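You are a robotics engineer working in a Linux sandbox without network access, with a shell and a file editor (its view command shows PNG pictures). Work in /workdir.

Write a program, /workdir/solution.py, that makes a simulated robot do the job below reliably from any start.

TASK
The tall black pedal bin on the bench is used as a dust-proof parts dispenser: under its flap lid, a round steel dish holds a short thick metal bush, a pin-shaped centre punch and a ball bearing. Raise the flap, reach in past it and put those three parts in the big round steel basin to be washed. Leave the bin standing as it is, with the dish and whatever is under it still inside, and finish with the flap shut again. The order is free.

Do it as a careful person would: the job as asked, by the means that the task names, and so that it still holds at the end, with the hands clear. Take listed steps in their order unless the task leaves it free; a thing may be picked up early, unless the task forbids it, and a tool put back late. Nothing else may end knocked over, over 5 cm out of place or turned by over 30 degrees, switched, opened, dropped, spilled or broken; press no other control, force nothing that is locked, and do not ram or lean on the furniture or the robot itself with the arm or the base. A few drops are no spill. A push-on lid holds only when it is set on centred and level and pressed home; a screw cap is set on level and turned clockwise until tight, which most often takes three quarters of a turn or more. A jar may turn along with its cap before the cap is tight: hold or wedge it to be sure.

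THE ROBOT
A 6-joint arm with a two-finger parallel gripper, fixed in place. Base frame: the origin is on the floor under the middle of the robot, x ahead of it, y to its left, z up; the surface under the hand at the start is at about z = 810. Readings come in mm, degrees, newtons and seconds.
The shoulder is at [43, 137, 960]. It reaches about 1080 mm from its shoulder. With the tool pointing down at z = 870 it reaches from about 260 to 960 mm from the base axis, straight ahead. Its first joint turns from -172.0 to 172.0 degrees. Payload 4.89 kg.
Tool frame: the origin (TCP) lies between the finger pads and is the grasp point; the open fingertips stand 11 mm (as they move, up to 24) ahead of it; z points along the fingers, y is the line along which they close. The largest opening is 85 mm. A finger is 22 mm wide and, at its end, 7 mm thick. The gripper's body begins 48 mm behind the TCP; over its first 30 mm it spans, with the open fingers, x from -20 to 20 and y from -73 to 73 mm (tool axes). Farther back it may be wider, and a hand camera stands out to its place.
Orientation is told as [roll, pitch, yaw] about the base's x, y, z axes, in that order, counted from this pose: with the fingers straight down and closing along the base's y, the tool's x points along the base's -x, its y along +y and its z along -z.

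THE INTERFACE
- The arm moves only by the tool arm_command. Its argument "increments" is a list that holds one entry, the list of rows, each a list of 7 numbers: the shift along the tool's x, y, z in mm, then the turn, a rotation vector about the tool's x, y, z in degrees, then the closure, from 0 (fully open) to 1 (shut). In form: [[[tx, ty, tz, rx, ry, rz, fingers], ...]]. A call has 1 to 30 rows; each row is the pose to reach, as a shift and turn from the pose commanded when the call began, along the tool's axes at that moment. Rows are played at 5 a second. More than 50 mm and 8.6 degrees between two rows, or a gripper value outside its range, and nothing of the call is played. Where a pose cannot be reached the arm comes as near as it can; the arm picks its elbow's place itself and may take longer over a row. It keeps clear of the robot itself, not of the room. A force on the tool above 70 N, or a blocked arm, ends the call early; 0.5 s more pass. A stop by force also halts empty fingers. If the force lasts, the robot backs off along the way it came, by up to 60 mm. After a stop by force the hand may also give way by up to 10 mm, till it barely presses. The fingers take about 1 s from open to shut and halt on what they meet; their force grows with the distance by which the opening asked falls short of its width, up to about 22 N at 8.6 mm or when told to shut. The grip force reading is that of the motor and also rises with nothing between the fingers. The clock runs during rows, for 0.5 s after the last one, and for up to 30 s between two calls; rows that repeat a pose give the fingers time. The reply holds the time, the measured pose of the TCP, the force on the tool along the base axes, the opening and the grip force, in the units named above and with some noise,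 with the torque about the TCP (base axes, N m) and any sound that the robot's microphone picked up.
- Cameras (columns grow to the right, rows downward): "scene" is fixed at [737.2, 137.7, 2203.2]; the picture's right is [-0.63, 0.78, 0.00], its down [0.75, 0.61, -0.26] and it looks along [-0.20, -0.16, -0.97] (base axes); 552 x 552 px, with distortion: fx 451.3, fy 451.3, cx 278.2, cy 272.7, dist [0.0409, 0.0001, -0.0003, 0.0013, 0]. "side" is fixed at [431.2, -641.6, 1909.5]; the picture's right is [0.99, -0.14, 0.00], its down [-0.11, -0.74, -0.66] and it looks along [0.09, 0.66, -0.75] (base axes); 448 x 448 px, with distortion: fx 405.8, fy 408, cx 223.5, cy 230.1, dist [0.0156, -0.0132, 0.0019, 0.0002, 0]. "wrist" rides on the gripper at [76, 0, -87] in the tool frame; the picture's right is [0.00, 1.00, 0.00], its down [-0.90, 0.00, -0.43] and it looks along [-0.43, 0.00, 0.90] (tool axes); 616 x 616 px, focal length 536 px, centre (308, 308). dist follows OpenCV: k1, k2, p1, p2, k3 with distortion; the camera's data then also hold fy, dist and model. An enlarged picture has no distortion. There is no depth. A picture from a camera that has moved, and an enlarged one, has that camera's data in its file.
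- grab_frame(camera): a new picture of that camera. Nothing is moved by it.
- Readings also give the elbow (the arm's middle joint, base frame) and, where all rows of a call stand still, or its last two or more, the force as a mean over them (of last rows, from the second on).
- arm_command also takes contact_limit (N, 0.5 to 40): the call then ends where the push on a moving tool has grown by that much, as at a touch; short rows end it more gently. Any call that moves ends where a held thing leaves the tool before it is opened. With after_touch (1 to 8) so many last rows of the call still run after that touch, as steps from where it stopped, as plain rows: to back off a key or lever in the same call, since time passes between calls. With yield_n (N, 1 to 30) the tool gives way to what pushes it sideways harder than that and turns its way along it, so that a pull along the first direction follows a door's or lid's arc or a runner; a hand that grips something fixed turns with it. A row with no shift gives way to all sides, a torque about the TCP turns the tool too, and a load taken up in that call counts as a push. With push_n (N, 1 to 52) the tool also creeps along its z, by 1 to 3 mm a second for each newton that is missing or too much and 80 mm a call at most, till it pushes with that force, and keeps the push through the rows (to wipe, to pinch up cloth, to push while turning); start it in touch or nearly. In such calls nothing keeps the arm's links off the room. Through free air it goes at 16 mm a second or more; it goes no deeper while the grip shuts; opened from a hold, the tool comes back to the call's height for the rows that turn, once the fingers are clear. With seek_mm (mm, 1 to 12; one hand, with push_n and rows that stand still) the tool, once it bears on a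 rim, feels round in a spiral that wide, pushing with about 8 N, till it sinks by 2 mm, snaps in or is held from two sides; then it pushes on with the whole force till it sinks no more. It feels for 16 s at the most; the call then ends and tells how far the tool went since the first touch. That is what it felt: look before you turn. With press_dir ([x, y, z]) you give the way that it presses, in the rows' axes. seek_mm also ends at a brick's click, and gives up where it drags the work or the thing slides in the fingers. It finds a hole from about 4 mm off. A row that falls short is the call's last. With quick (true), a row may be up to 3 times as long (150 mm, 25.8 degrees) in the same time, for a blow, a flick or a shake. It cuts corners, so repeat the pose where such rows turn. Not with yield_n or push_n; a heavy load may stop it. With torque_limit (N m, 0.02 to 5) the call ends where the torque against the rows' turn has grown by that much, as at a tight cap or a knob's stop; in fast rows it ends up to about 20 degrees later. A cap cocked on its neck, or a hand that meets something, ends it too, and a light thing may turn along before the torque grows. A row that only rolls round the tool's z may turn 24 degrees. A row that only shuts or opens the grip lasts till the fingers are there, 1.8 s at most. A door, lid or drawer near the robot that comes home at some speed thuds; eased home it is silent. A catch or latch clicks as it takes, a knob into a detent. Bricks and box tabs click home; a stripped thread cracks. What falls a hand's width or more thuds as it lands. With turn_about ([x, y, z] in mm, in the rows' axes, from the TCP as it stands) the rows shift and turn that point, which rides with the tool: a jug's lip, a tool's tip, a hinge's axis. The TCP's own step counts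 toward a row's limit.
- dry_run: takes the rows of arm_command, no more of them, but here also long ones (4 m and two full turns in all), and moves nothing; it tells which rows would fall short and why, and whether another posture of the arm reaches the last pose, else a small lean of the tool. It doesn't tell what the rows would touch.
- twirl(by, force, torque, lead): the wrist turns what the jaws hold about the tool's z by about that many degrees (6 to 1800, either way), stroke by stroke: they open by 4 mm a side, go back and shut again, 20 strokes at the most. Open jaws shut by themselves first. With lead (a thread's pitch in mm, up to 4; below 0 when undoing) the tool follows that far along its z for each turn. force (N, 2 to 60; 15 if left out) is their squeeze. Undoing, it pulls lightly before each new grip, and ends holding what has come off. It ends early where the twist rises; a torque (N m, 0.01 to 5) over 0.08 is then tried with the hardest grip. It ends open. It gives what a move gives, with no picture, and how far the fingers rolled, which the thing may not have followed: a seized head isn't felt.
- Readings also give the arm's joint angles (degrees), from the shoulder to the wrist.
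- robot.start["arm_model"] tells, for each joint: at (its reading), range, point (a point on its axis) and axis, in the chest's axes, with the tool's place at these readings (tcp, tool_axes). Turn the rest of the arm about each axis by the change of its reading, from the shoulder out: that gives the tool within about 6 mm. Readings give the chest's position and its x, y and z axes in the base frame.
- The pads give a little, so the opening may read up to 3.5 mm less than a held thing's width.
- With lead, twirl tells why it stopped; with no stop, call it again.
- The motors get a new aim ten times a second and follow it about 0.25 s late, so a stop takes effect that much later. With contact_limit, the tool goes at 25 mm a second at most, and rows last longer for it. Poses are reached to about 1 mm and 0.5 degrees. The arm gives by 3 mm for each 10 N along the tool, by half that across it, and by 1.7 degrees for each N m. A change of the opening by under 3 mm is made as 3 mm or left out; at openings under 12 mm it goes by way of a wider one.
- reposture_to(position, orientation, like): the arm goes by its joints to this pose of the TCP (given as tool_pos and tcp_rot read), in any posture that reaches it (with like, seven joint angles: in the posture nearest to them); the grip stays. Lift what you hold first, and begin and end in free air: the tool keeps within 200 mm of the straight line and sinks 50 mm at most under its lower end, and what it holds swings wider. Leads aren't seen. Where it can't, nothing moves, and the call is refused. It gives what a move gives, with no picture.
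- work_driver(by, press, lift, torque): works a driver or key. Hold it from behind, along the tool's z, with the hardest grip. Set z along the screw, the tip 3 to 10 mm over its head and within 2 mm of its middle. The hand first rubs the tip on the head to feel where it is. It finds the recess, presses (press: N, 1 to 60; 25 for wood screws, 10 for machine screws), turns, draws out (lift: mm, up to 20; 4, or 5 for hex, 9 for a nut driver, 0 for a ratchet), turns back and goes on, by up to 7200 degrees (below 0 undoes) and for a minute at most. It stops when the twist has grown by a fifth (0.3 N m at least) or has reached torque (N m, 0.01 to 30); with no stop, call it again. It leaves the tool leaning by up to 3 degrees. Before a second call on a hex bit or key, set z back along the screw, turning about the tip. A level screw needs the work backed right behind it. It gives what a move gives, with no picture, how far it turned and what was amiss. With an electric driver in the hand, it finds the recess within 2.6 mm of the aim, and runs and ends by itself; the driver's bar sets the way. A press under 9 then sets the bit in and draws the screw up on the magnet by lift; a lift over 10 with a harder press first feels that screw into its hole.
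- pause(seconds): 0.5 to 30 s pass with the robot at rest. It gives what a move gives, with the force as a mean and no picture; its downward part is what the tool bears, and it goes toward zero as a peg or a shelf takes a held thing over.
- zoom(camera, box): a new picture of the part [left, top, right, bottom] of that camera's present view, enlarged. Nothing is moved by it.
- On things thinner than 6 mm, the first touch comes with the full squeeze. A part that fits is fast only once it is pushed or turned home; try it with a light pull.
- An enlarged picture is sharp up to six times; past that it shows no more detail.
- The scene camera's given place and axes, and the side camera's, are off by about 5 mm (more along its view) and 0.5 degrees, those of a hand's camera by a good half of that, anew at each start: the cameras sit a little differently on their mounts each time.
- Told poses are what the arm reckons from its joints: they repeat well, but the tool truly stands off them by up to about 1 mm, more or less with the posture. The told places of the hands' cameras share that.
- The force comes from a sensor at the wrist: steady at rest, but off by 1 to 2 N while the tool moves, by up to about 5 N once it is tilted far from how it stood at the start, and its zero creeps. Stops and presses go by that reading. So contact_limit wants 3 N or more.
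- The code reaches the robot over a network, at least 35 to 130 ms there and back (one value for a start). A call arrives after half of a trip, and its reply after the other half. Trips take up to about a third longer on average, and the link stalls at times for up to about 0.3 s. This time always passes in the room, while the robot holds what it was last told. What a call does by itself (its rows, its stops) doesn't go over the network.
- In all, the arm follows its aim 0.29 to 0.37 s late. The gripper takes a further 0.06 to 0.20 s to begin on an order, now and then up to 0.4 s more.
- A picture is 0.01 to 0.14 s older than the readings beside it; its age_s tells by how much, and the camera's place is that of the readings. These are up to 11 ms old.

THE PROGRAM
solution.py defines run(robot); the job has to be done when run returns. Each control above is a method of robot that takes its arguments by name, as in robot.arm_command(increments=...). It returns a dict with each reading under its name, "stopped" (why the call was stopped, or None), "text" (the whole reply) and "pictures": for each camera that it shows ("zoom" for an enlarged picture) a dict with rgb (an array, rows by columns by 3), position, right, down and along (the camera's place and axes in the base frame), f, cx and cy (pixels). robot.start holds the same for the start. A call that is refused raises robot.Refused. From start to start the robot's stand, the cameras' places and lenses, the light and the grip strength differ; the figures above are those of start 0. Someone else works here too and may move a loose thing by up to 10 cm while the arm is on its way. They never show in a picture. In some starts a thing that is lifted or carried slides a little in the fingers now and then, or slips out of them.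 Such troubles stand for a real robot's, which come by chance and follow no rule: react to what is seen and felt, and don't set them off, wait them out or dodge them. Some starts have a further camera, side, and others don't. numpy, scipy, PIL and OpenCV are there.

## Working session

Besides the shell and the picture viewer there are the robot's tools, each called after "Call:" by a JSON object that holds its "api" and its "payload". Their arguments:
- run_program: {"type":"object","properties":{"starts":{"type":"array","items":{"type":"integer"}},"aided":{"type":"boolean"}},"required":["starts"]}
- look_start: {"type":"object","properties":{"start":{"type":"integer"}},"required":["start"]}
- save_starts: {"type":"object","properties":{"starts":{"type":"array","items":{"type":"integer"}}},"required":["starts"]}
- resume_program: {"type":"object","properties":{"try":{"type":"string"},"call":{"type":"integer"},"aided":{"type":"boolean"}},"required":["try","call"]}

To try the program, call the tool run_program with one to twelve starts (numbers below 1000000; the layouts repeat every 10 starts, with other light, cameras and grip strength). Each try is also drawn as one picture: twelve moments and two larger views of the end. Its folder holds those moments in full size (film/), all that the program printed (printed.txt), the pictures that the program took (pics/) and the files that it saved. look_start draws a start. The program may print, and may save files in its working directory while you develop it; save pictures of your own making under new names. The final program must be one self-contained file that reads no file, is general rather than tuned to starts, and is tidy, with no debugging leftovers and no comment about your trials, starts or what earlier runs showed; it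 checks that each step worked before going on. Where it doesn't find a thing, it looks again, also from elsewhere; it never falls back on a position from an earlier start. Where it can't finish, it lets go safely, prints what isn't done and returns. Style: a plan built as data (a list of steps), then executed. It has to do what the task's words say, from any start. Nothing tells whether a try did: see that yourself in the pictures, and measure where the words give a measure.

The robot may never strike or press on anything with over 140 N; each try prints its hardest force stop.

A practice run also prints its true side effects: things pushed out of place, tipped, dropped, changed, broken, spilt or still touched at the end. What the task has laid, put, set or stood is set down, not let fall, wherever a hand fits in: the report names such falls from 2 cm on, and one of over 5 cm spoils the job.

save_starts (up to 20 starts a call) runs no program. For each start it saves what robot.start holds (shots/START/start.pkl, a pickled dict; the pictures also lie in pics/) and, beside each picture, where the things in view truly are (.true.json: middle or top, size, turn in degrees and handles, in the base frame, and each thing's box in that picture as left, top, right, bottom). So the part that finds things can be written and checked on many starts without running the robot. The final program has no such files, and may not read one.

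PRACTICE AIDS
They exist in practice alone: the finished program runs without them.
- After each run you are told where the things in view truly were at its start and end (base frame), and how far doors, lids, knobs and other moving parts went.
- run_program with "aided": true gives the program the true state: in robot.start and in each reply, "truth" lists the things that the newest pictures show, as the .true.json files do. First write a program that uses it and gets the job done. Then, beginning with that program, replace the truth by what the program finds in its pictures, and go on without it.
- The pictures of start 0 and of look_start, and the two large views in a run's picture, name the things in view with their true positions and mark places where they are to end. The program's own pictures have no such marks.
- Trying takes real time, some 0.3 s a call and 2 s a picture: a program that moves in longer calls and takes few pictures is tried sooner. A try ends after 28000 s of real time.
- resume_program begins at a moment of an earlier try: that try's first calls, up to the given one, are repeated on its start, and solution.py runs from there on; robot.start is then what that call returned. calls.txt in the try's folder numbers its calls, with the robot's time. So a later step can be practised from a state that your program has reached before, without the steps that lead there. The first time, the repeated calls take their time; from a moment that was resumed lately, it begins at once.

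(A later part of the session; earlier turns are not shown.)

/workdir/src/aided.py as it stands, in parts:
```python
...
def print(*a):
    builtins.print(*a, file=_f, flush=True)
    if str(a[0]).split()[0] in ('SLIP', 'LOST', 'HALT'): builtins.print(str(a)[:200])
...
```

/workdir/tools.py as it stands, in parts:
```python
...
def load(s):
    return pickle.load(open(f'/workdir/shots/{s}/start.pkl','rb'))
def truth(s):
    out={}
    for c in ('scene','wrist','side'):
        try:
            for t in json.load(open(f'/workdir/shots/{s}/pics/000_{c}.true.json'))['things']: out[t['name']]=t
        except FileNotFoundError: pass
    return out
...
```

View /workdir/v.png

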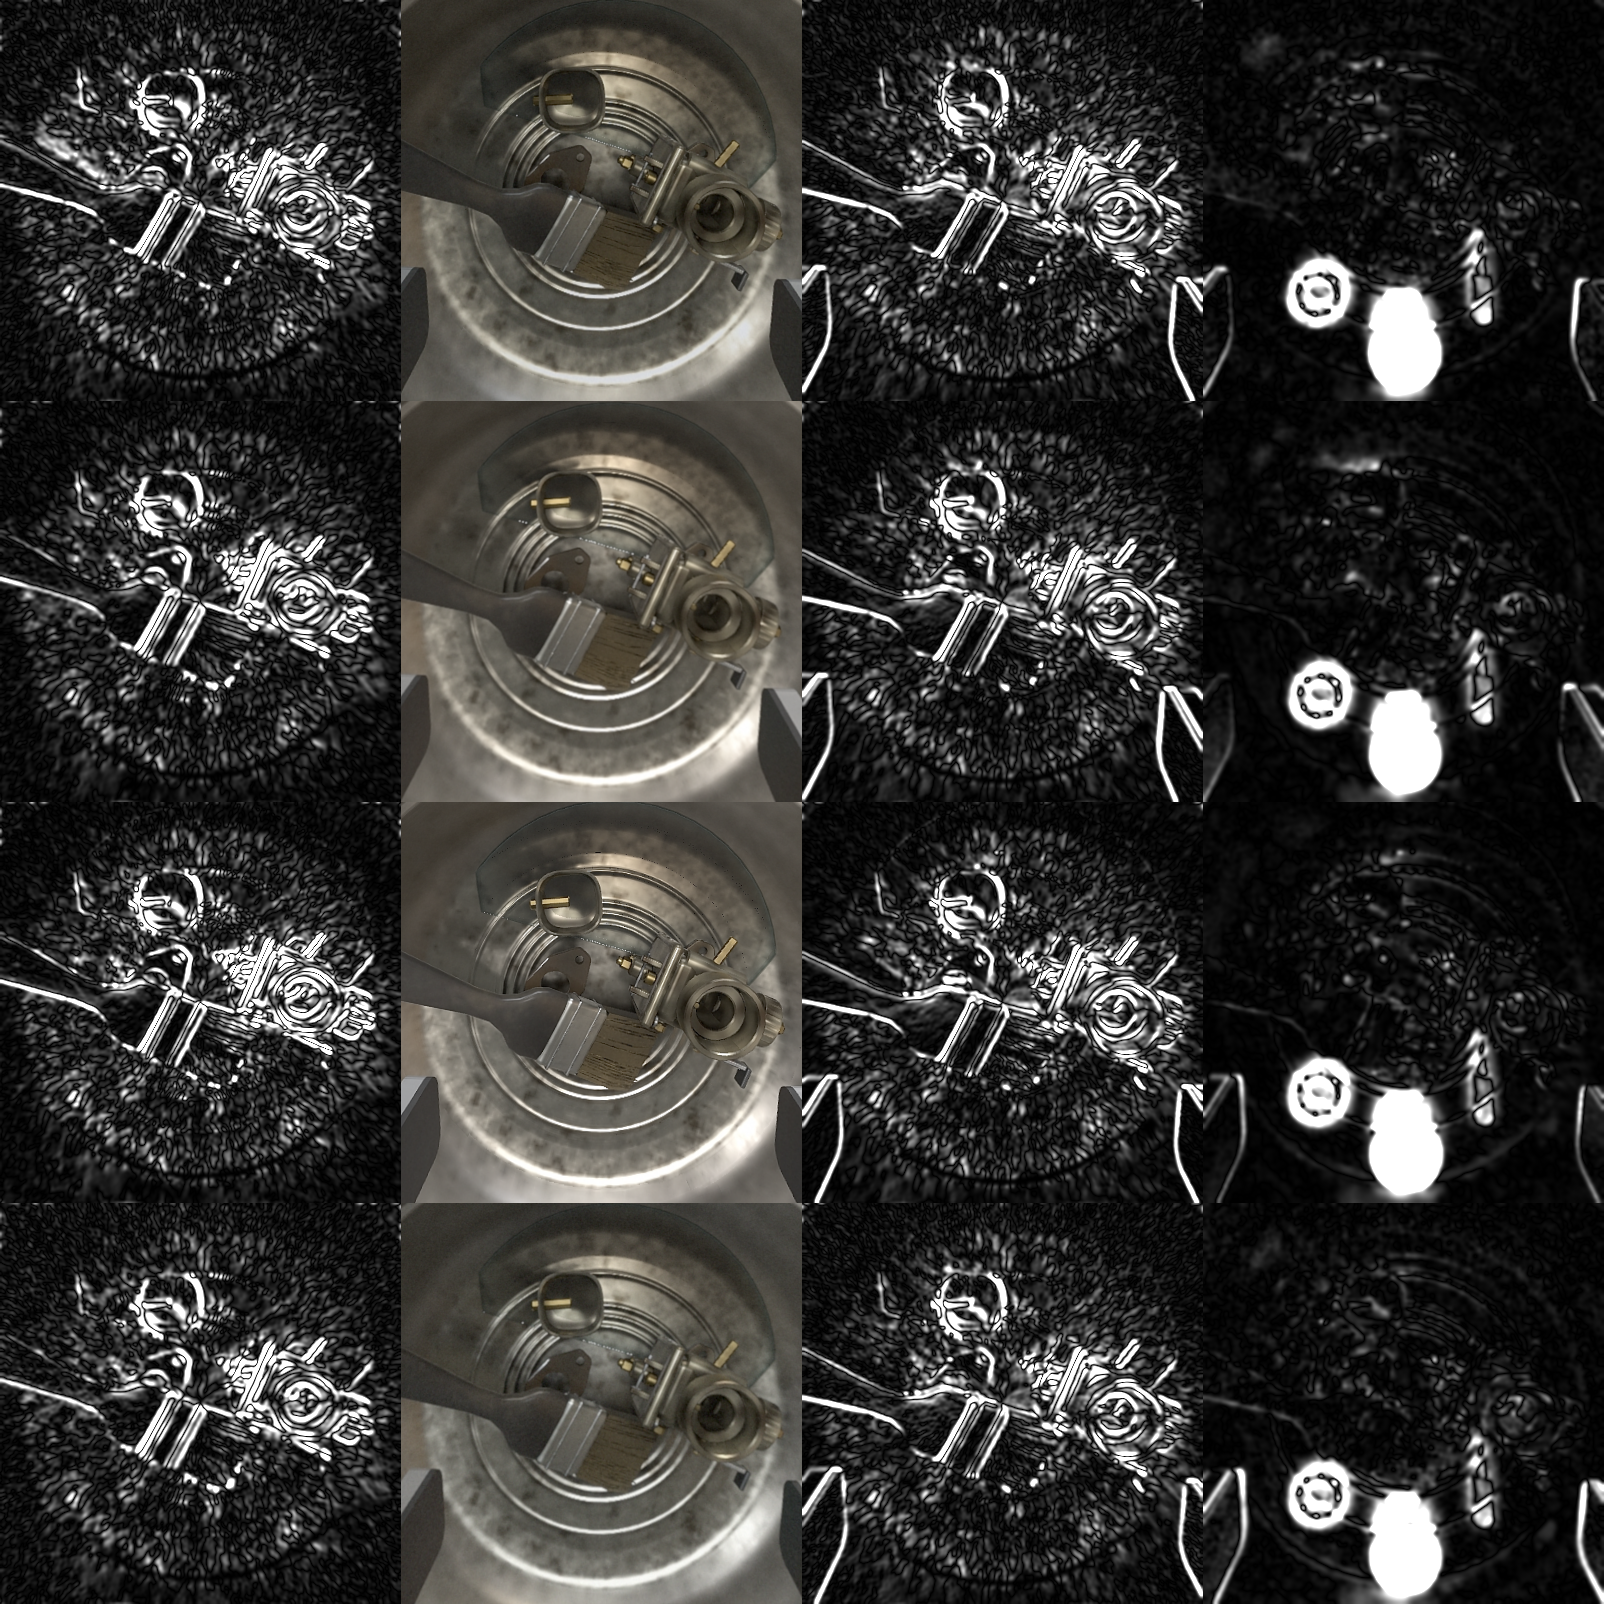

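```bash
cd /workdir && cat ex3.py t3.py; ls runs/009_start0; head -c 2500 runs/009_start0/printed.txt; cat runs/008_start8/printed.txt | head -20; cat runs/007_start2/trace.txt | cut -c1-220
```

```text
def run(robot):
    a = Arm(robot); k = a.kin
    def probe(q):
        n = 24
        qs = [a.joints + (q - a.joints) * i / n for i in range(1, n + 1)]
        rows = [[*(a.axes.T @ (p - a.place)), *Rotation.from_matrix(a.axes.T @ r).as_rotvec(degrees=True), 0] for p, r in k.poses(np.array(qs))]
        return robot.dry_run(increments=[np.round(rows, 3).tolist()]), qs
    import re
    first = True
    for j2, j3 in ((20, 35), (10, 45), (5, 47), (0, 55), (-10, 70), (-25, 100), (-35, 130), (0, 140)):
        q0 = np.array([-40, j2, j3, j2 + j3, 90, -40.])
        a.play(k.poses(np.array([a.joints + (np.array([a.joints[0] * 0 + 10, *q0[1:]]) - a.joints) * i / 20 for i in range(1, 21)])))
        for tgt in (-130, 150):
            q = a.joints.copy(); q[0] = tgt
            r, qs = probe(q)
            if first: print(r); first = False
            m = re.search(r'row (\d+)', r['text'])
            print(j2, j3, a.joints.round(0), tgt, qs[int(m.group(1)) - 1][0].round() if m else None, r['text'][:130].replace('\n', ' '))
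from solution import *; from tools import *
k=Kinematics(load(0))
data=[(20,35,-112),(20,35,127),(10,45,-101),(10,45,127),(5,46,-95),(5,46,127),(0,55,-89),(0,55,121),(-10,70,-89),(-10,70,92),(-25,100,-107),(-25,100,33),(-35,130,-118),(-35,130,33),(0,140,-107),(0,140,115)]
Q=[];Q2=[]
for j2,j3,j1 in data:
    Q.append([j1,j2,j3,j2+j3,90,-40]);Q2.append([j1-np.sign(j1)*5.8,j2,j3,j2+j3,90,-40])
Q.append([-91,4,49,52,44,-89]);Q2.append([-89.5,5.7,46.6,49.6,44,-89])
c,r=k.balls(np.array(Q,float),85);c2,_=k.balls(np.array(Q2,float),85)
def D(c,p):
    post=np.hypot(c[...,0]+60,c[...,1]+170)-p[4]
    head=np.linalg.norm(c-p[:3],axis=-1)-p[3]
    return (np.minimum(post,head)-r).min(1)
print(D(c,np.array([0,0,9000,0,0])).round(),D(c2,np.array([0,0,9000,0,0])).round())
res=[]
for z in (1300,1400,1500,1600,1700):
  for x in (-60,0):
    f=lambda p:np.r_[np.maximum(D(c,p),0),np.maximum(-D(c2,p),0),0.02*p[3]]
    o=least_squares(f,[x,-150,z,70,30]);res.append((o.cost,o.x.round()))
for x in sorted(res,key=lambda t:t[0]):print(x)
calls.txt
film
film.png
pics
printed.txt
solution.py
{'stopped': None, 'text': "would fall short: row 21, 22, 23, 24 (row 21: the arm would meet the robot's body; short by 40.0 mm and 4.0 degrees; no clear posture reaches the last pose from here)", 'would fall short': "row 21, 22, 23, 24 (row 21: the arm would meet the robot's body; short by 40.0 mm and 4.0 degrees; no clear posture reaches the last pose from here)", 'truth': [{'name': 'pedal bin lid', 'centre': [480.0, -309.0, 1173.0], 'handles': [[480.0, -173.0, 1161.0]], 'moves': 'turns', 'axis': [1.0, 0.0, 0.0], 'pivot': [480.0, -435.0, 1159.0], 'now': -0.0, 'shut_open': [0.0, 94.0]}, {'name': 'steel basin', 'centre': [833.0, 262.0, 904.0], 'size': [431.0, 431.0, 107.0], 'yaw': -90.0, 'tilt': 10, 'foot_top_z':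 [814.0, 994.0]}], 'pictures': {}}
20 35 [ 10.  20.  35.  55.  90. -40.] -130 -112.0 would fall short: row 21, 22, 23, 24 (row 21: the arm would meet the robot's body; short by 40.0 mm and 4.0 degrees; no clear post
20 35 [ 10.  20.  35.  55.  90. -40.] 150 127.0 would fall short: row 20, 21, 22, 23, 24 (row 20: the arm would meet the robot's body; short by 10.0 mm and 1.0 degrees; no clear 
10 45 [ 10.  10.  45.  55.  90. -40.] -130 -101.0 would fall short: row 19, 20, 21, 22, 23, 24 (row 19: the arm would meet the robot's body; short by 51.0 mm and 6.0 degrees; no cl
10 45 [ 10.  10.  45.  55.  90. -40.] 150 127.0 would fall short: row 20, 21, 22, 23, 24 (row 20: the arm would meet the robot's body; short by 18.0 mm and 2.0 degrees; another p
5 47 [ 10.   5.  46.  52.  90. -40.] -130 -95.0 would fall short: row 18, 19, 20, 21, 22, 23, 24 (row 18: the arm would meet the robot's body; short by 46.0 mm and 6.0 degrees; n
5 47 [ 10.   5.  46.  52.  90. -40.] 150 127.0 would fall short: row 20, 21, 22, 23, 24 (row 20: the arm would meet the robot's body; short by 33.0 mm and 4.0 degrees; another p
0 55 [ 10.   0.  55.  55.  90. -40.] -130 -89.0 would fall short: row 17, 18, 19, 20, 21, 22, 23, 24 (row 17: the arm would meet the robot's body; short by 42.0 mm and 5.0 degree
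0 55 [ 10.   0.  55.  55.  90. -40.] 150 121.0 would fall short: row 19, 20, 21, 22, 23, 24 (row 19: the arm would meet the robot's body; short by 46.0 mm and 6.0 degrees; anoth
-10 70 [ 10. -10.  70.  60.  90. -40.] -130 -89.0 would fall short: row 17, 18, 19, 20, 21, 22, 23, 24 (row 17: the arm would meet the robot's body; short by 41.0 mm and 6.0 degree
-10 70 [ 10. -10.  70.  60.  90. -40.] 150 92.0 would fall short: row 14, 15, 16, 17, 18, 19, 20, 21, 22, 23, 24 (row 14: the arm('HALT', 45.4, [371.6, -441.5, 1449.8], 'F', [-1.3, 0.3, -2.1], 'w', 85.1, 0.1, [-90.0, 6.0, 47.0, 50.0, 44.0, -89.0], 'out of reach', [])
('HALT', 46.6, [371.6, -441.5, 1449.8], 'F', [-1.6, 0.4, -2.1], 'w', 85.1, 0.0, [-90.0, 6.0, 47.0, 50.0, 44.0, -89.0], 'out of reach', [])
('HALT', 47.8, [371.6, -441.5, 1449.8], 'F', [-1.6, 0.2, -2.0], 'w', 85.1, 0.0, [-90.0, 6.0, 47.0, 50.0, 44.0, -89.0], 'out of reach', [])
('HALT', 49.0, [371.6, -441.5, 1449.8], 'F', [-1.4, 0.5, -2.2], 'w', 85.1, 0.1, [-90.0, 6.0, 47.0, 50.0, 44.0, -89.0], 'out of reach', [])
Traceback (most recent call last):
  File "solution.py", line 462, in run
    try: j.run()
         ~~~~~^^
  File "solution.py", line 414, in run
    t = T[name]; q = np.array(t['centre']); print(t)
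        ~^^^^^^
KeyError: 'swing arm bush'cat: runs/007_start2/trace.txt: No such file or directory
```

```bash
cd /workdir && cat runs/009_start0/printed.txt | cut -c1-100 | tail -8; ls runs/007_start2 runs/008_start11; cat runs/008_start11/trace.txt runs/008_start11/printed.txt| cut -c1-200 | head -70; python3 t3.py
```

```text
-10 70 [ 10. -10.  70.  60.  90. -40.] -130 -89.0 would fall short: row 17, 18, 19, 20, 21, 22, 23, 
-10 70 [ 10. -10.  70.  60.  90. -40.] 150 92.0 would fall short: row 14, 15, 16, 17, 18, 19, 20, 21
-25 100 [ 10. -25. 100.  75.  90. -40.] -130 -107.0 would fall short: row 20, 21, 22, 23, 24 (row 20
-25 100 [ 10. -25. 100.  75.  90. -40.] 150 33.0 would fall short: row 4, 5, 6, 7, 8, 9, 10, 11, 12,
-35 130 [ 10. -35. 130.  94.  90. -40.] -130 -118.0 would fall short: row 22, 23, 24 (row 22: the ar
-35 130 [ 10. -35. 130.  94.  90. -40.] 150 33.0 would fall short: row 4, 5, 6, 7, 8, 9, 10, 11, 12,
0 140 [ 10.  -0. 140. 140.  90. -40.] -130 -107.0 would fall short: row 20, 21, 22, 23, 24 (row 20: 
0 140 [ 10.  -0. 140. 140.  90. -40.] 150 115.0 would fall short: row 18, 19, 20, 21, 22, 23, 24 (ro
runs/007_start2:
calls.txt
film
film.png
log.pkl
pics
printed.txt
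solution.py

runs/008_start11:
calls.txt
film
film.png
log.pkl
pics
printed.txt
solution.py
trace.txt
   travel clearance [133. 237.] 119.0 17 0.01
basin1 7.3 [322.5, 588.9, 1260.5] F [0.1, 0.0, 0.5] w 85.1 0.0 [54.0, 23.0, 44.0, 68.0, 90.0, -7.0] None []
   travel clearance [239.  76.] 76.0 6 0.01
basin2 11.9 [340.8, 613.1, 1073.4] F [0.0, -0.2, 0.2] w 85.1 0.0 [54.0, 24.0, 71.0, 95.0, 90.0, -7.0] None []
   travel clearance [ 75. 154.] 53.0 23 0.01
lid 18.2 [523.2, -16.3, 1359.4] F [0.7, -0.6, -0.9] w 85.1 0.1 [-31.0, 6.0, 50.0, 41.0, 69.0, 55.0] None []
   travel clearance [153. 154.] 131.0 27 0.01
lid 24.4 [521.3, 45.6, 1359.4] F [-0.2, 0.4, 0.0] w 85.1 0.0 [2.0, 3.0, 57.0, 60.0, 116.0, -89.0] None []
   travel clearance [142.   9.] 9.0 19 0.09
pre 32.6 [359.4, 116.8, 1161.4] F [2.0, 0.3, -1.2] w 30.0 0.1 [31.0, -9.0, 153.0, 235.0, 141.0, -90.0] None []
in 34.8 [392.7, 104.9, 1160.7] F [1.9, 0.5, -0.7] w 30.0 0.1 [22.0, -8.0, 153.0, 235.0, 132.0, -90.0] None []
touch 36.9 [392.6, 104.9, 1150.1] F [1.8, -0.2, 0.9] w 30.0 1.2 [22.0, -5.0, 154.0, 239.0, 132.0, -90.0] stopped in row 8: the force on the tool changed by as much as was asked; the commanded pose now
TABZ 1162.1
cage 39.3 [392.8, 104.9, 1161.2] F [2.2, 0.0, -1.1] w 14.1 0.0 [22.0, -8.0, 153.0, 235.0, 132.0, -90.0] None []
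open 45.5 [602.7, -111.2, 1435.0] F [1.0, -0.4, 0.1] w 14.1 0.1 [-45.0, 8.0, 46.0, 50.0, 45.0, -91.0] None []
   travel clearance [22. 37.] 37.0 16 0.07
dish 56.5 [493.1, 43.2, 1204.9] F [0.2, 0.0, 0.5] w 85.1 0.1 [-12.0, -10.0, 90.0, 80.0, 90.0, 33.0] None []
   travel clearance [37. 55.] 45.0 12 0.19
dish 59.9 [550.5, 54.7, 1222.5] F [0.9, -0.1, 0.6] w 85.1 0.0 [-9.0, -1.0, 79.0, 78.0, 90.0, 116.0] None []
   travel clearance [55. 55.] 55.0 23 0.0
dish 66.1 [481.9, -13.7, 1222.5] F [0.6, -0.2, 0.1] w 85.1 0.1 [-20.0, -11.0, 88.0, 77.0, 90.0, -56.0] None []
   travel clearance [54. 37.] 37.0 12 0.14
{'name': 'swing arm bush', 'centre': [544.0, -7.0, 1068.0], 'size': [46.0, 48.0, 40.0], 'yaw': -45.0, 'tilt': 0, 'foot_top_z': [1048.0, 1088.0]}
  wall clearance 29.995374213632154
   travel clearance [29. 35.] 35.0 5 0.12
[544.0, -7.0, 1068.0]
down 77.1 [544.0, -7.4, 1088.1] F [-0.4, 0.2, 1.0] w 60.4 0.1 [-17.0, -3.0, 101.0, 98.0, 90.0, 28.0] None []
grip 78.8 [544.0, -7.4, 1088.3] F [-0.6, 0.1, 0.9] w 48.1 34.4 [-17.0, -3.0, 101.0, 98.0, 90.0, 28.0] None []
lifted 81.5 [543.9, -7.0, 1215.8] F [-0.5, 0.2, -0.8] w 48.1 34.7 [-17.0, -3.0, 82.0, 79.0, 90.0, 28.0] None []
{'name': 'swing arm bush', 'centre': [543.0, -7.0, 1195.0], 'size': [46.0, 48.0, 40.0], 'yaw': -45.0, 'tilt': 0, 'foot_top_z': [1175.0, 1215.0]}
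   travel clearance [36. 67.] 48.0 23 0.12
carried 90.4 [391.1, 726.2, 1076.0] F [0.5, -0.4, -0.9] w 48.1 35.0 [56.0, 37.0, 53.0, 100.0, 92.0, -5.0] None []
{'name': 'swing arm bush', 'centre': [395.0, 728.0, 1056.0], 'size': [46.0, 48.0, 40.0], 'yaw': 61.0, 'tilt': 10, 'foot_top_z': [1032.0, 1081.0]}
near 92.0 [409.2, 745.1, 933.1] F [0.0, -0.2, -0.4] w 48.1 34.6 [56.0, 44.0, 62.0, 116.0, 92.0, -5.0] None []
touch 95.5 [412.7, 747.4, 909.7] F [0.1, -0.5, 0.9] w 48.1 35.0 [56.0, 46.0, 63.0, 119.0, 92.0, -6.0] stopped in row 15: the force on the tool changed by as much as was asked; the commanded pose now l
   gap 1.1553683807319077
{'name': 'swing arm bush', 'centre': [416.0, 750.0, 890.0], 'size': [46.0, 48.0, 40.0], 'yaw': 62.0, 'tilt': 10, 'foot_top_z': [865.0, 914.0]}
   travel clearance [76. 37.] 37.0 21 0.15
{'name': 'ball bearing', 'centre': [491.0, 11.0, 1055.0], 'size': [42.0, 44.0, 14.0], 'yaw': -45.0, 'tilt': 0, 'foot_top_z': [1048.0, 1062.0]}
  wall clearance 24.047016229935352
   travel clearance [28. 38.] 38.0 19 0.08
[491.0, 11.0, 1055.0]
down 119.7 [491.5, 11.1, 1073.0] F [-0.1, 0.1, 1.1] w 56.0 0.2 [-17.0, -11.0, 110.0, 100.0, 90.0, 157.0] None []
grip 121.8 [491.4, 11.0, 1073.1] F [-0.1, 0.1, 1.1] w 43.1 35.8 [-17.0, -11.0, 110.0, 100.0, 90.0, 157.0] None []
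lifted 124.5 [490.6, 10.2, 1215.3] F [-0.3, 0.3, -0.8] w 43.1 35.4 [-17.0, -10.0, 89.0, 78.0, 90.0, 157.0] None []
{'name': 'ball bearing', 'centre': [491.0, 10.0, 1197.0], 'size': [42.0, 44.0, 14.0], 'yaw': -45.0, 'tilt': 0, 'foot_top_z': [1190.0, 1204.0]}
   travel clearance [37. 50.] 44.0 34 0.09
carried 132.8 [436.2, 676.2, 1059.8] F [0.6, -0.4, -0.8] w 43.1 35.3 [51.0, 33.0, 62.0, 105.0, 91.0, -10.0] None []
{'name': 'ball bearing', 'centre': [439.0, 678.0, 1042.0], 'size': [42.0, 44.0, 14.0], 'yaw': -171.0, 'tilt': 10, 'foot_top_z': [1030.0, 1055.0]}
near 134.4 [454.6, 694.6, 916.5] F [-0.1, -0.3, 0.2] w 43.1 35.4 [51.0, 42.0, 69.0, 121.0, 91.0, -10.0] None []
touch 138.0 [456.5, 697.6, 893.1] F [0.4, 0.0, 0.4] w 43.1 35.1 [51.0, 43.0, 70.0, 123.0, 91.0, -10.0] stopped in row 15: the force on the tool changed by as much as was asked; the commanded pose now 
   gap 0.8871436474002004
{'name': 'ball bearing', 'centre': [460.0, 699.0, 876.0], 'size': [42.0, 44.0, 14.0], 'yaw': -171.0, 'tilt': 10, 'foot_top_z': [864.0, 888.0]}
   travel clearance [60. 37.] 37.0 20 0.18
{'name': 'centre punch', 'centre': [556.0, 24.0, 1055.0], 'size': [61.0, 14.0, 14.0], 'yaw': -45.0, 'tilt': 0, 'foot_top_z': [1048.0, 1062.0]}
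  wall clearance 3.334922815723502
   travel clearance [24. 14.] 14.0 26 0.1
[556.0, 24.0, 1055.0]
down 162.9 [549.2, 30.3, 1074.7] F [-0.4, -0.2, 1.1] w 28.3 0.1 [-12.0, -2.0, 102.0, 100.0, 90.0, -148.0] None []
grip 164.4 [549.2, 30.2, 1074.7] F [-0.2, -0.4, 1.1] w 13.7 35.7 [-12.0, -2.0, 102.0, 100.0, 90.0, -148.0] None []
lifted 167.1 [550.0, 30.4, 1215.0] F [-0.1, 0.1, -0.3] w 13.7 36.1 [-12.0, -2.0, 81.0, 79.0, 90.0, -147.0] None []
{'name': 'centre punch', 'centre': [556.0, 24.0, 1195.0], 'size': [61.0, 14.0, 14.0], 'yaw': -45.0, 'tilt': 1, 'foot_top_z': [1188.0, 1202.0]}
   travel clearance [14. 44.] 32.0 22 0.18
carried 173.3 [329.9, 731.6, 1054.9] F [0.3, -0.4, 0.0] w 13.7 35.7 [61.0, 34.0, 61.0, 105.0, 92.0, -1.0] None []
{'name': 'centre punch', 'centre': [329.0, 726.0, 1034.0], 'size': [61.0, 14.0, 14.0], 'yaw': -119.0, 'tilt': 10, 'foot_top_z': [1022.0, 1046.0]}
near 174.9 [347.6, 749.8, 912.6] F [0.0, 0.1, 0.0] w 13.7 34.6 [60.0, 43.0, 68.0, 120.0, 93.0, -1.0] None []
touch 178.4 [350.4, 753.3, 888.6] F [0.0, -0.1, 1.0] w 14.1 36.2 [60.0, 45.0, 68.0, 122.0, 93.0, -1.0] stopped in row 15: the force on the tool changed by as much as was asked; the commanded pose now 
   gap 0.9440140788814783
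{'name': 'centre punch', 'centre': [350.0, 748.0, 868.0], 'size': [61.0, 14.0, 14.0], 'yaw': -119.0, 'tilt': 10, 'foot_top_z': [856.0, 880.0]}
   travel clearance [56. 76.] 61.0 4 0.0
[  4. 147.  43.  80.  60.  47.  79.  29.  78.  23.   5.  15.  10.  28.
  22.  42.  72.] [ 21. 164.  60.  95.  77.  61.  95.  41.  95.  38.  25.  33.  16.  49.
  40.  55.  77.]
(np.float64(390.7979201982961), array([-171.,  -85., 1690.,  260.,   22.]))
(np.float64(390.9988859046061), array([-172.,  -85., 1689.,  260.,   22.]))
(np.float64(420.8972058119766), array([-149.,  -69., 1686.,  249.,   22.]))
(np.float64(421.3820748376077), array([-149.,  -69., 1686.,  249.,   22.]))
(np.float64(1331.0044574234773), array([  -6.,   17., 1331.,   16.,   26.]))
(np.float64(2624.5907760821697), array([ -50.,   60., 1347.,   -2.,   46.]))
(np.float64(6789.992189672109), array([  27., -276., 1622.,    4.,   49.]))
(np.float64(7671.467850044561), array([   0., -150., -784.,   -0.,   56.]))
(np.float64(7671.4678500445625), array([1105., -422., 2735.,   -0.,   56.]))
(np.float64(7671.46785008144), array([ 251., -222.,    5.,    0.,   56.]))
```

```bash
cd /workdir && for s in 8 12 15 16; do grep -E "^(pre|open|lid|dish|HALT|basin|down)" runs/008_start$s/trace.txt | cut -c1-130; echo; done; python3 - <<'EOF'
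from tools import *
for s in range(20):
    T=truth(s); print(s,T['pedal bin lid']['centre'],load(s)['tool_pos'],load(s)['chest position'],end=' | ' if s%2==0 else '\n')
EOF
```

```text
basin1 3.5 [693.9, 190.3, 1261.1] F [-0.5, -0.1, -0.1] w 85.1 0.1 [5.0, 27.0, 38.0, 65.0, 90.0, -10.0] None []
basin2 5.7 [724.2, 193.5, 1073.6] F [0.1, 0.1, -0.1] w 85.1 0.0 [5.0, 26.0, 68.0, 94.0, 90.0, -10.0] None []
lid 11.1 [410.6, -383.4, 1359.9] F [-1.2, -0.3, -1.4] w 85.1 0.0 [-73.0, 16.0, 38.0, 39.0, 69.0, 54.0] None []
lid 17.3 [449.5, -334.5, 1359.8] F [1.2, 0.0, 0.8] w 85.1 0.0 [-44.0, 9.0, 52.0, 62.0, 115.0, -95.0] None []
pre 25.2 [388.6, -171.9, 1160.7] F [1.9, 1.6, -0.7] w 30.4 0.1 [-24.0, -5.0, 150.0, 236.0, 131.0, -90.0] None []
open 38.7 [396.1, -504.7, 1435.6] F [-1.7, 1.0, -2.6] w 14.4 0.1 [-87.0, 14.0, 39.0, 54.0, 44.0, -85.0] None []
HALT 45.4 [371.6, -441.5, 1449.8] F [-1.3, 0.3, -2.1] w 85.1 0.1 [-90.0, 6.0, 47.0, 50.0, 44.0, -89.0] out of reach []
dish 45.4 [371.6, -441.5, 1449.8] F [-1.3, 0.3, -2.1] w 85.1 0.1 [-90.0, 6.0, 47.0, 50.0, 44.0, -89.0] out of reach []
HALT 46.6 [371.6, -441.5, 1449.8] F [-1.6, 0.4, -2.1] w 85.1 0.0 [-90.0, 6.0, 47.0, 50.0, 44.0, -89.0] out of reach []
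dish 46.6 [371.6, -441.5, 1449.8] F [-1.6, 0.4, -2.1] w 85.1 0.0 [-90.0, 6.0, 47.0, 50.0, 44.0, -89.0] out of reach []
HALT 47.8 [371.6, -441.5, 1449.8] F [-1.6, 0.2, -2.0] w 85.1 0.0 [-90.0, 6.0, 47.0, 50.0, 44.0, -89.0] out of reach []
dish 47.8 [371.6, -441.5, 1449.8] F [-1.6, 0.2, -2.0] w 85.1 0.0 [-90.0, 6.0, 47.0, 50.0, 44.0, -89.0] out of reach []
HALT 49.0 [371.6, -441.5, 1449.8] F [-1.4, 0.5, -2.2] w 85.1 0.1 [-90.0, 6.0, 47.0, 50.0, 44.0, -89.0] out of reach []

basin1 3.3 [694.8, 190.4, 1260.6] F [0.2, 0.1, 0.3] w 85.1 0.0 [5.0, 27.0, 38.0, 65.0, 90.0, -10.0] None []
basin2 7.3 [724.3, 193.9, 1072.9] F [0.4, -0.2, 0.3] w 85.1 0.1 [5.0, 26.0, 67.0, 94.0, 90.0, -10.0] None []
lid 14.4 [410.2, -382.6, 1359.8] F [1.0, 0.0, 1.3] w 85.1 0.0 [-73.0, 16.0, 38.0, 39.0, 69.0, 54.0] None []
lid 20.5 [449.5, -335.0, 1359.7] F [-0.6, 0.6, -1.5] w 85.1 0.0 [-44.0, 9.0, 51.0, 62.0, 116.0, -94.0] None []
pre 29.0 [388.1, -171.6, 1160.9] F [4.2, 4.6, -1.8] w 30.4 0.2 [-23.0, -4.0, 150.0, 236.0, 132.0, -90.0] None []
open 41.9 [397.4, -505.2, 1434.7] F [3.3, 1.8, 1.1] w 14.4 0.1 [-87.0, 15.0, 39.0, 53.0, 44.0, -85.0] None []
dish 52.8 [429.8, -319.5, 1204.3] F [0.2, -0.1, -0.1] w 85.1 0.0 [-57.0, -2.0, 83.0, 80.0, 90.0, 34.0] None []
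dish 57.0 [478.2, -350.2, 1222.4] F [0.2, -0.1, 0.0] w 85.1 0.0 [-54.0, 6.0, 72.0, 78.0, 90.0, 116.0] None []
dish 63.2 [381.6, -350.7, 1223.2] F [0.2, -0.3, -0.1] w 85.1 0.1 [-64.0, -4.0, 82.0, 78.0, 90.0, -54.0] None []
down 75.0 [430.5, -390.2, 1088.6] F [0.3, -0.2, -0.1] w 60.5 0.1 [-61.0, 4.0, 93.0, 98.0, 90.0, 29.0] None []
down 116.1 [405.4, -340.2, 1073.5] F [0.4, -0.4, 0.0] w 56.3 0.0 [-61.0, -3.0, 103.0, 100.0, 90.0, 156.0] None []
down 157.3 [460.1, -367.6, 1074.9] F [0.1, -0.2, 0.3] w 27.5 0.0 [-57.0, 5.0, 94.0, 100.0, 90.0, -147.0] None []
pre 196.2 [372.2, -497.6, 1459.4] F [3.7, 1.0, 0.8] w 34.4 0.1 [-90.0, 15.0, 33.0, 47.0, 44.0, -89.0] None []

basin1 5.3 [694.3, 190.6, 1260.2] F [-0.2, -0.1, 0.0] w 85.0 0.1 [5.0, 27.0, 39.0, 66.0, 90.0, -10.0] None []
basin2 9.2 [723.8, 193.6, 1073.3] F [0.1, 0.7, -0.6] w 85.0 0.1 [5.0, 26.0, 68.0, 94.0, 90.0, -10.0] None []
lid 15.6 [410.0, -383.2, 1359.3] F [-0.2, -0.4, -0.4] w 85.0 0.1 [-73.0, 16.0, 38.0, 39.0, 69.0, 54.0] None []
lid 22.0 [450.3, -334.6, 1359.8] F [1.2, 0.6, -0.2] w 85.0 0.1 [-44.0, 9.0, 52.0, 62.0, 115.0, -95.0] None []
pre 30.6 [387.5, -172.0, 1161.1] F [3.4, -1.3, 2.0] w 30.4 0.0 [-24.0, -5.0, 150.0, 236.0, 131.0, -90.0] None []
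open 44.3 [396.4, -502.5, 1437.1] F [-0.1, -1.5, -1.0] w 14.4 0.0 [-87.0, 14.0, 39.0, 53.0, 44.0, -86.0] None []
dish 54.0 [430.2, -319.1, 1204.8] F [0.0, -0.4, -0.2] w 85.0 0.0 [-57.0, -2.0, 83.0, 81.0, 90.0, 34.0] None []
dish 57.4 [478.3, -350.4, 1222.7] F [0.0, 0.2, 0.0] w 85.0 0.1 [-54.0, 6.0, 72.0, 78.0, 90.0, 116.0] None []
dish 62.9 [381.8, -350.4, 1223.0] F [0.4, -0.4, -0.2] w 85.0 0.1 [-64.0, -4.0, 82.0, 78.0, 90.0, -54.0] None []
down 76.1 [430.4, -390.1, 1088.6] F [-0.1, 0.1, 0.0] w 60.5 0.0 [-61.0, 4.0, 94.0, 98.0, 90.0, 29.0] None []
down 119.7 [405.0, -340.2, 1072.9] F [-0.4, 0.1, -0.5] w 56.2 0.0 [-61.0, -3.0, 103.0, 100.0, 90.0, 156.0] None []
down 163.9 [460.5, -367.1, 1074.4] F [-0.4, -0.6, 0.1] w 28.5 0.1 [-57.0, 5.0, 94.0, 100.0, 90.0, -146.0] None []
pre 202.4 [372.5, -497.5, 1459.2] F [0.2, -1.3, -0.3] w 33.9 0.1 [-89.0, 15.0, 33.0, 47.0, 44.0, -89.0] None []

basin1 5.6 [714.3, 228.2, 1246.8] F [0.3, -0.3, 0.6] w 85.2 0.1 [8.0, 26.0, 44.0, 76.0, 89.0, -10.0] None []
basin2 8.5 [774.8, 241.3, 1073.8] F [0.0, 0.0, 0.3] w 85.2 0.0 [8.0, 36.0, 52.0, 88.0, 90.0, -9.0] None []
lid 15.6 [462.5, -335.1, 1359.7] F [0.4, -0.1, 1.2] w 85.2 0.1 [-65.0, 16.0, 37.0, 39.0, 69.0, 56.0] None []
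lid 21.9 [497.1, -283.2, 1359.7] F [0.4, -0.2, -1.9] w 85.2 0.0 [-36.0, 10.0, 50.0, 62.0, 115.0, -94.0] None []
pre 30.7 [437.6, -121.1, 1160.5] F [3.5, -1.8, -1.5] w 30.8 0.2 [-8.0, 5.0, 140.0, 235.0, 147.0, -90.0] None []
open 44.1 [446.4, -454.0, 1435.6] F [0.7, 0.1, 0.3] w 13.7 0.1 [-81.0, 9.0, 49.0, 64.0, 44.0, -77.0] None []
dish 53.7 [480.1, -268.5, 1205.1] F [0.0, -0.6, 0.8] w 85.2 0.0 [-48.0, -1.0, 82.0, 81.0, 90.0, 42.0] None []
dish 57.2 [528.0, -300.4, 1223.1] F [0.3, -0.2, -0.1] w 85.2 0.2 [-47.0, 8.0, 70.0, 78.0, 90.0, 123.0] None []
dish 63.6 [431.6, -300.2, 1223.1] F [0.4, -0.1, -0.1] w 85.2 0.0 [-55.0, -3.0, 82.0, 78.0, 90.0, -45.0] None []
down 78.8 [480.0, -339.7, 1088.8] F [1.0, -0.1, 0.4] w 60.0 0.0 [-53.0, 5.0, 93.0, 98.0, 90.0, 37.0] None []
down 121.6 [454.6, -290.3, 1073.2] F [0.2, 0.5, 0.9] w 56.4 0.1 [-52.0, -2.0, 102.0, 100.0, 90.0, 165.0] None []
down 165.0 [509.5, -316.7, 1074.6] F [0.0, 0.3, 0.4] w 28.3 0.0 [-49.0, 6.0, 93.0, 100.0, 90.0, -139.0] None []
pre 207.5 [421.4, -447.4, 1459.0] F [0.8, -0.9, 0.9] w 33.6 0.0 [-83.0, 8.0, 44.0, 58.0, 44.0, -80.0] None []

0 [480.0, -309.0, 1173.0] [508.5, 189.6, 1229.4] [-0.1, -0.2, 960.1] | 1 [523.0, 15.0, 1173.0] [496.0, 17.9, 1229.7] [0.1, -0.0, 959.9]
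2 [430.0, -359.0, 1173.0] [511.6, 136.1, 1229.4] [-0.0, -0.0, 960.0] | 3 [480.0, -309.0, 1173.0] [508.4, 189.8, 1229.8] [-0.1, 0.0, 960.0]
4 [523.0, 15.0, 1173.0] [495.2, 17.8, 1229.3] [0.0, 0.2, 959.9] | 5 [430.0, -359.0, 1173.0] [511.5, 136.4, 1229.6] [0.1, -0.1, 960.1]
6 [480.0, -309.0, 1173.0] [509.0, 189.5, 1230.1] [0.1, 0.2, 959.9] | 7 [523.0, 15.0, 1173.0] [495.5, 18.6, 1229.5] [0.1, -0.2, 960.1]
8 [430.0, -359.0, 1173.0] [511.5, 136.2, 1229.6] [0.1, -0.1, 960.1] | 9 [523.0, 15.0, 1173.0] [495.5, 18.0, 1229.2] [-0.1, 0.1, 959.9]
10 [480.0, -309.0, 1173.0] [509.1, 189.0, 1229.7] [0.1, -0.0, 960.1] | 11 [523.0, 15.0, 1173.0] [496.0, 19.1, 1228.8] [-0.0, 0.1, 960.1]
12 [430.0, -359.0, 1173.0] [511.2, 136.1, 1229.8] [0.1, 0.0, 959.9] | 13 [480.0, -309.0, 1173.0] [508.8, 189.2, 1229.4] [-0.0, 0.1, 960.0]
14 [523.0, 15.0, 1173.0] [495.5, 19.0, 1229.6] [-0.1, 0.2, 959.9] | 15 [430.0, -359.0, 1173.0] [511.6, 136.1, 1230.0] [-0.2, -0.0, 959.8]
16 [480.0, -309.0, 1173.0] [508.5, 189.3, 1229.7] [0.0, 0.0, 959.9] | 17 [523.0, 15.0, 1173.0] [495.3, 18.7, 1229.9] [0.1, -0.1, 960.1]
18 [430.0, -359.0, 1173.0] [511.5, 136.0, 1229.5] [0.0, 0.2, 960.0] | 19 [523.0, 15.0, 1173.0] [495.3, 18.3, 1230.2] [0.1, 0.0, 960.0]
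```

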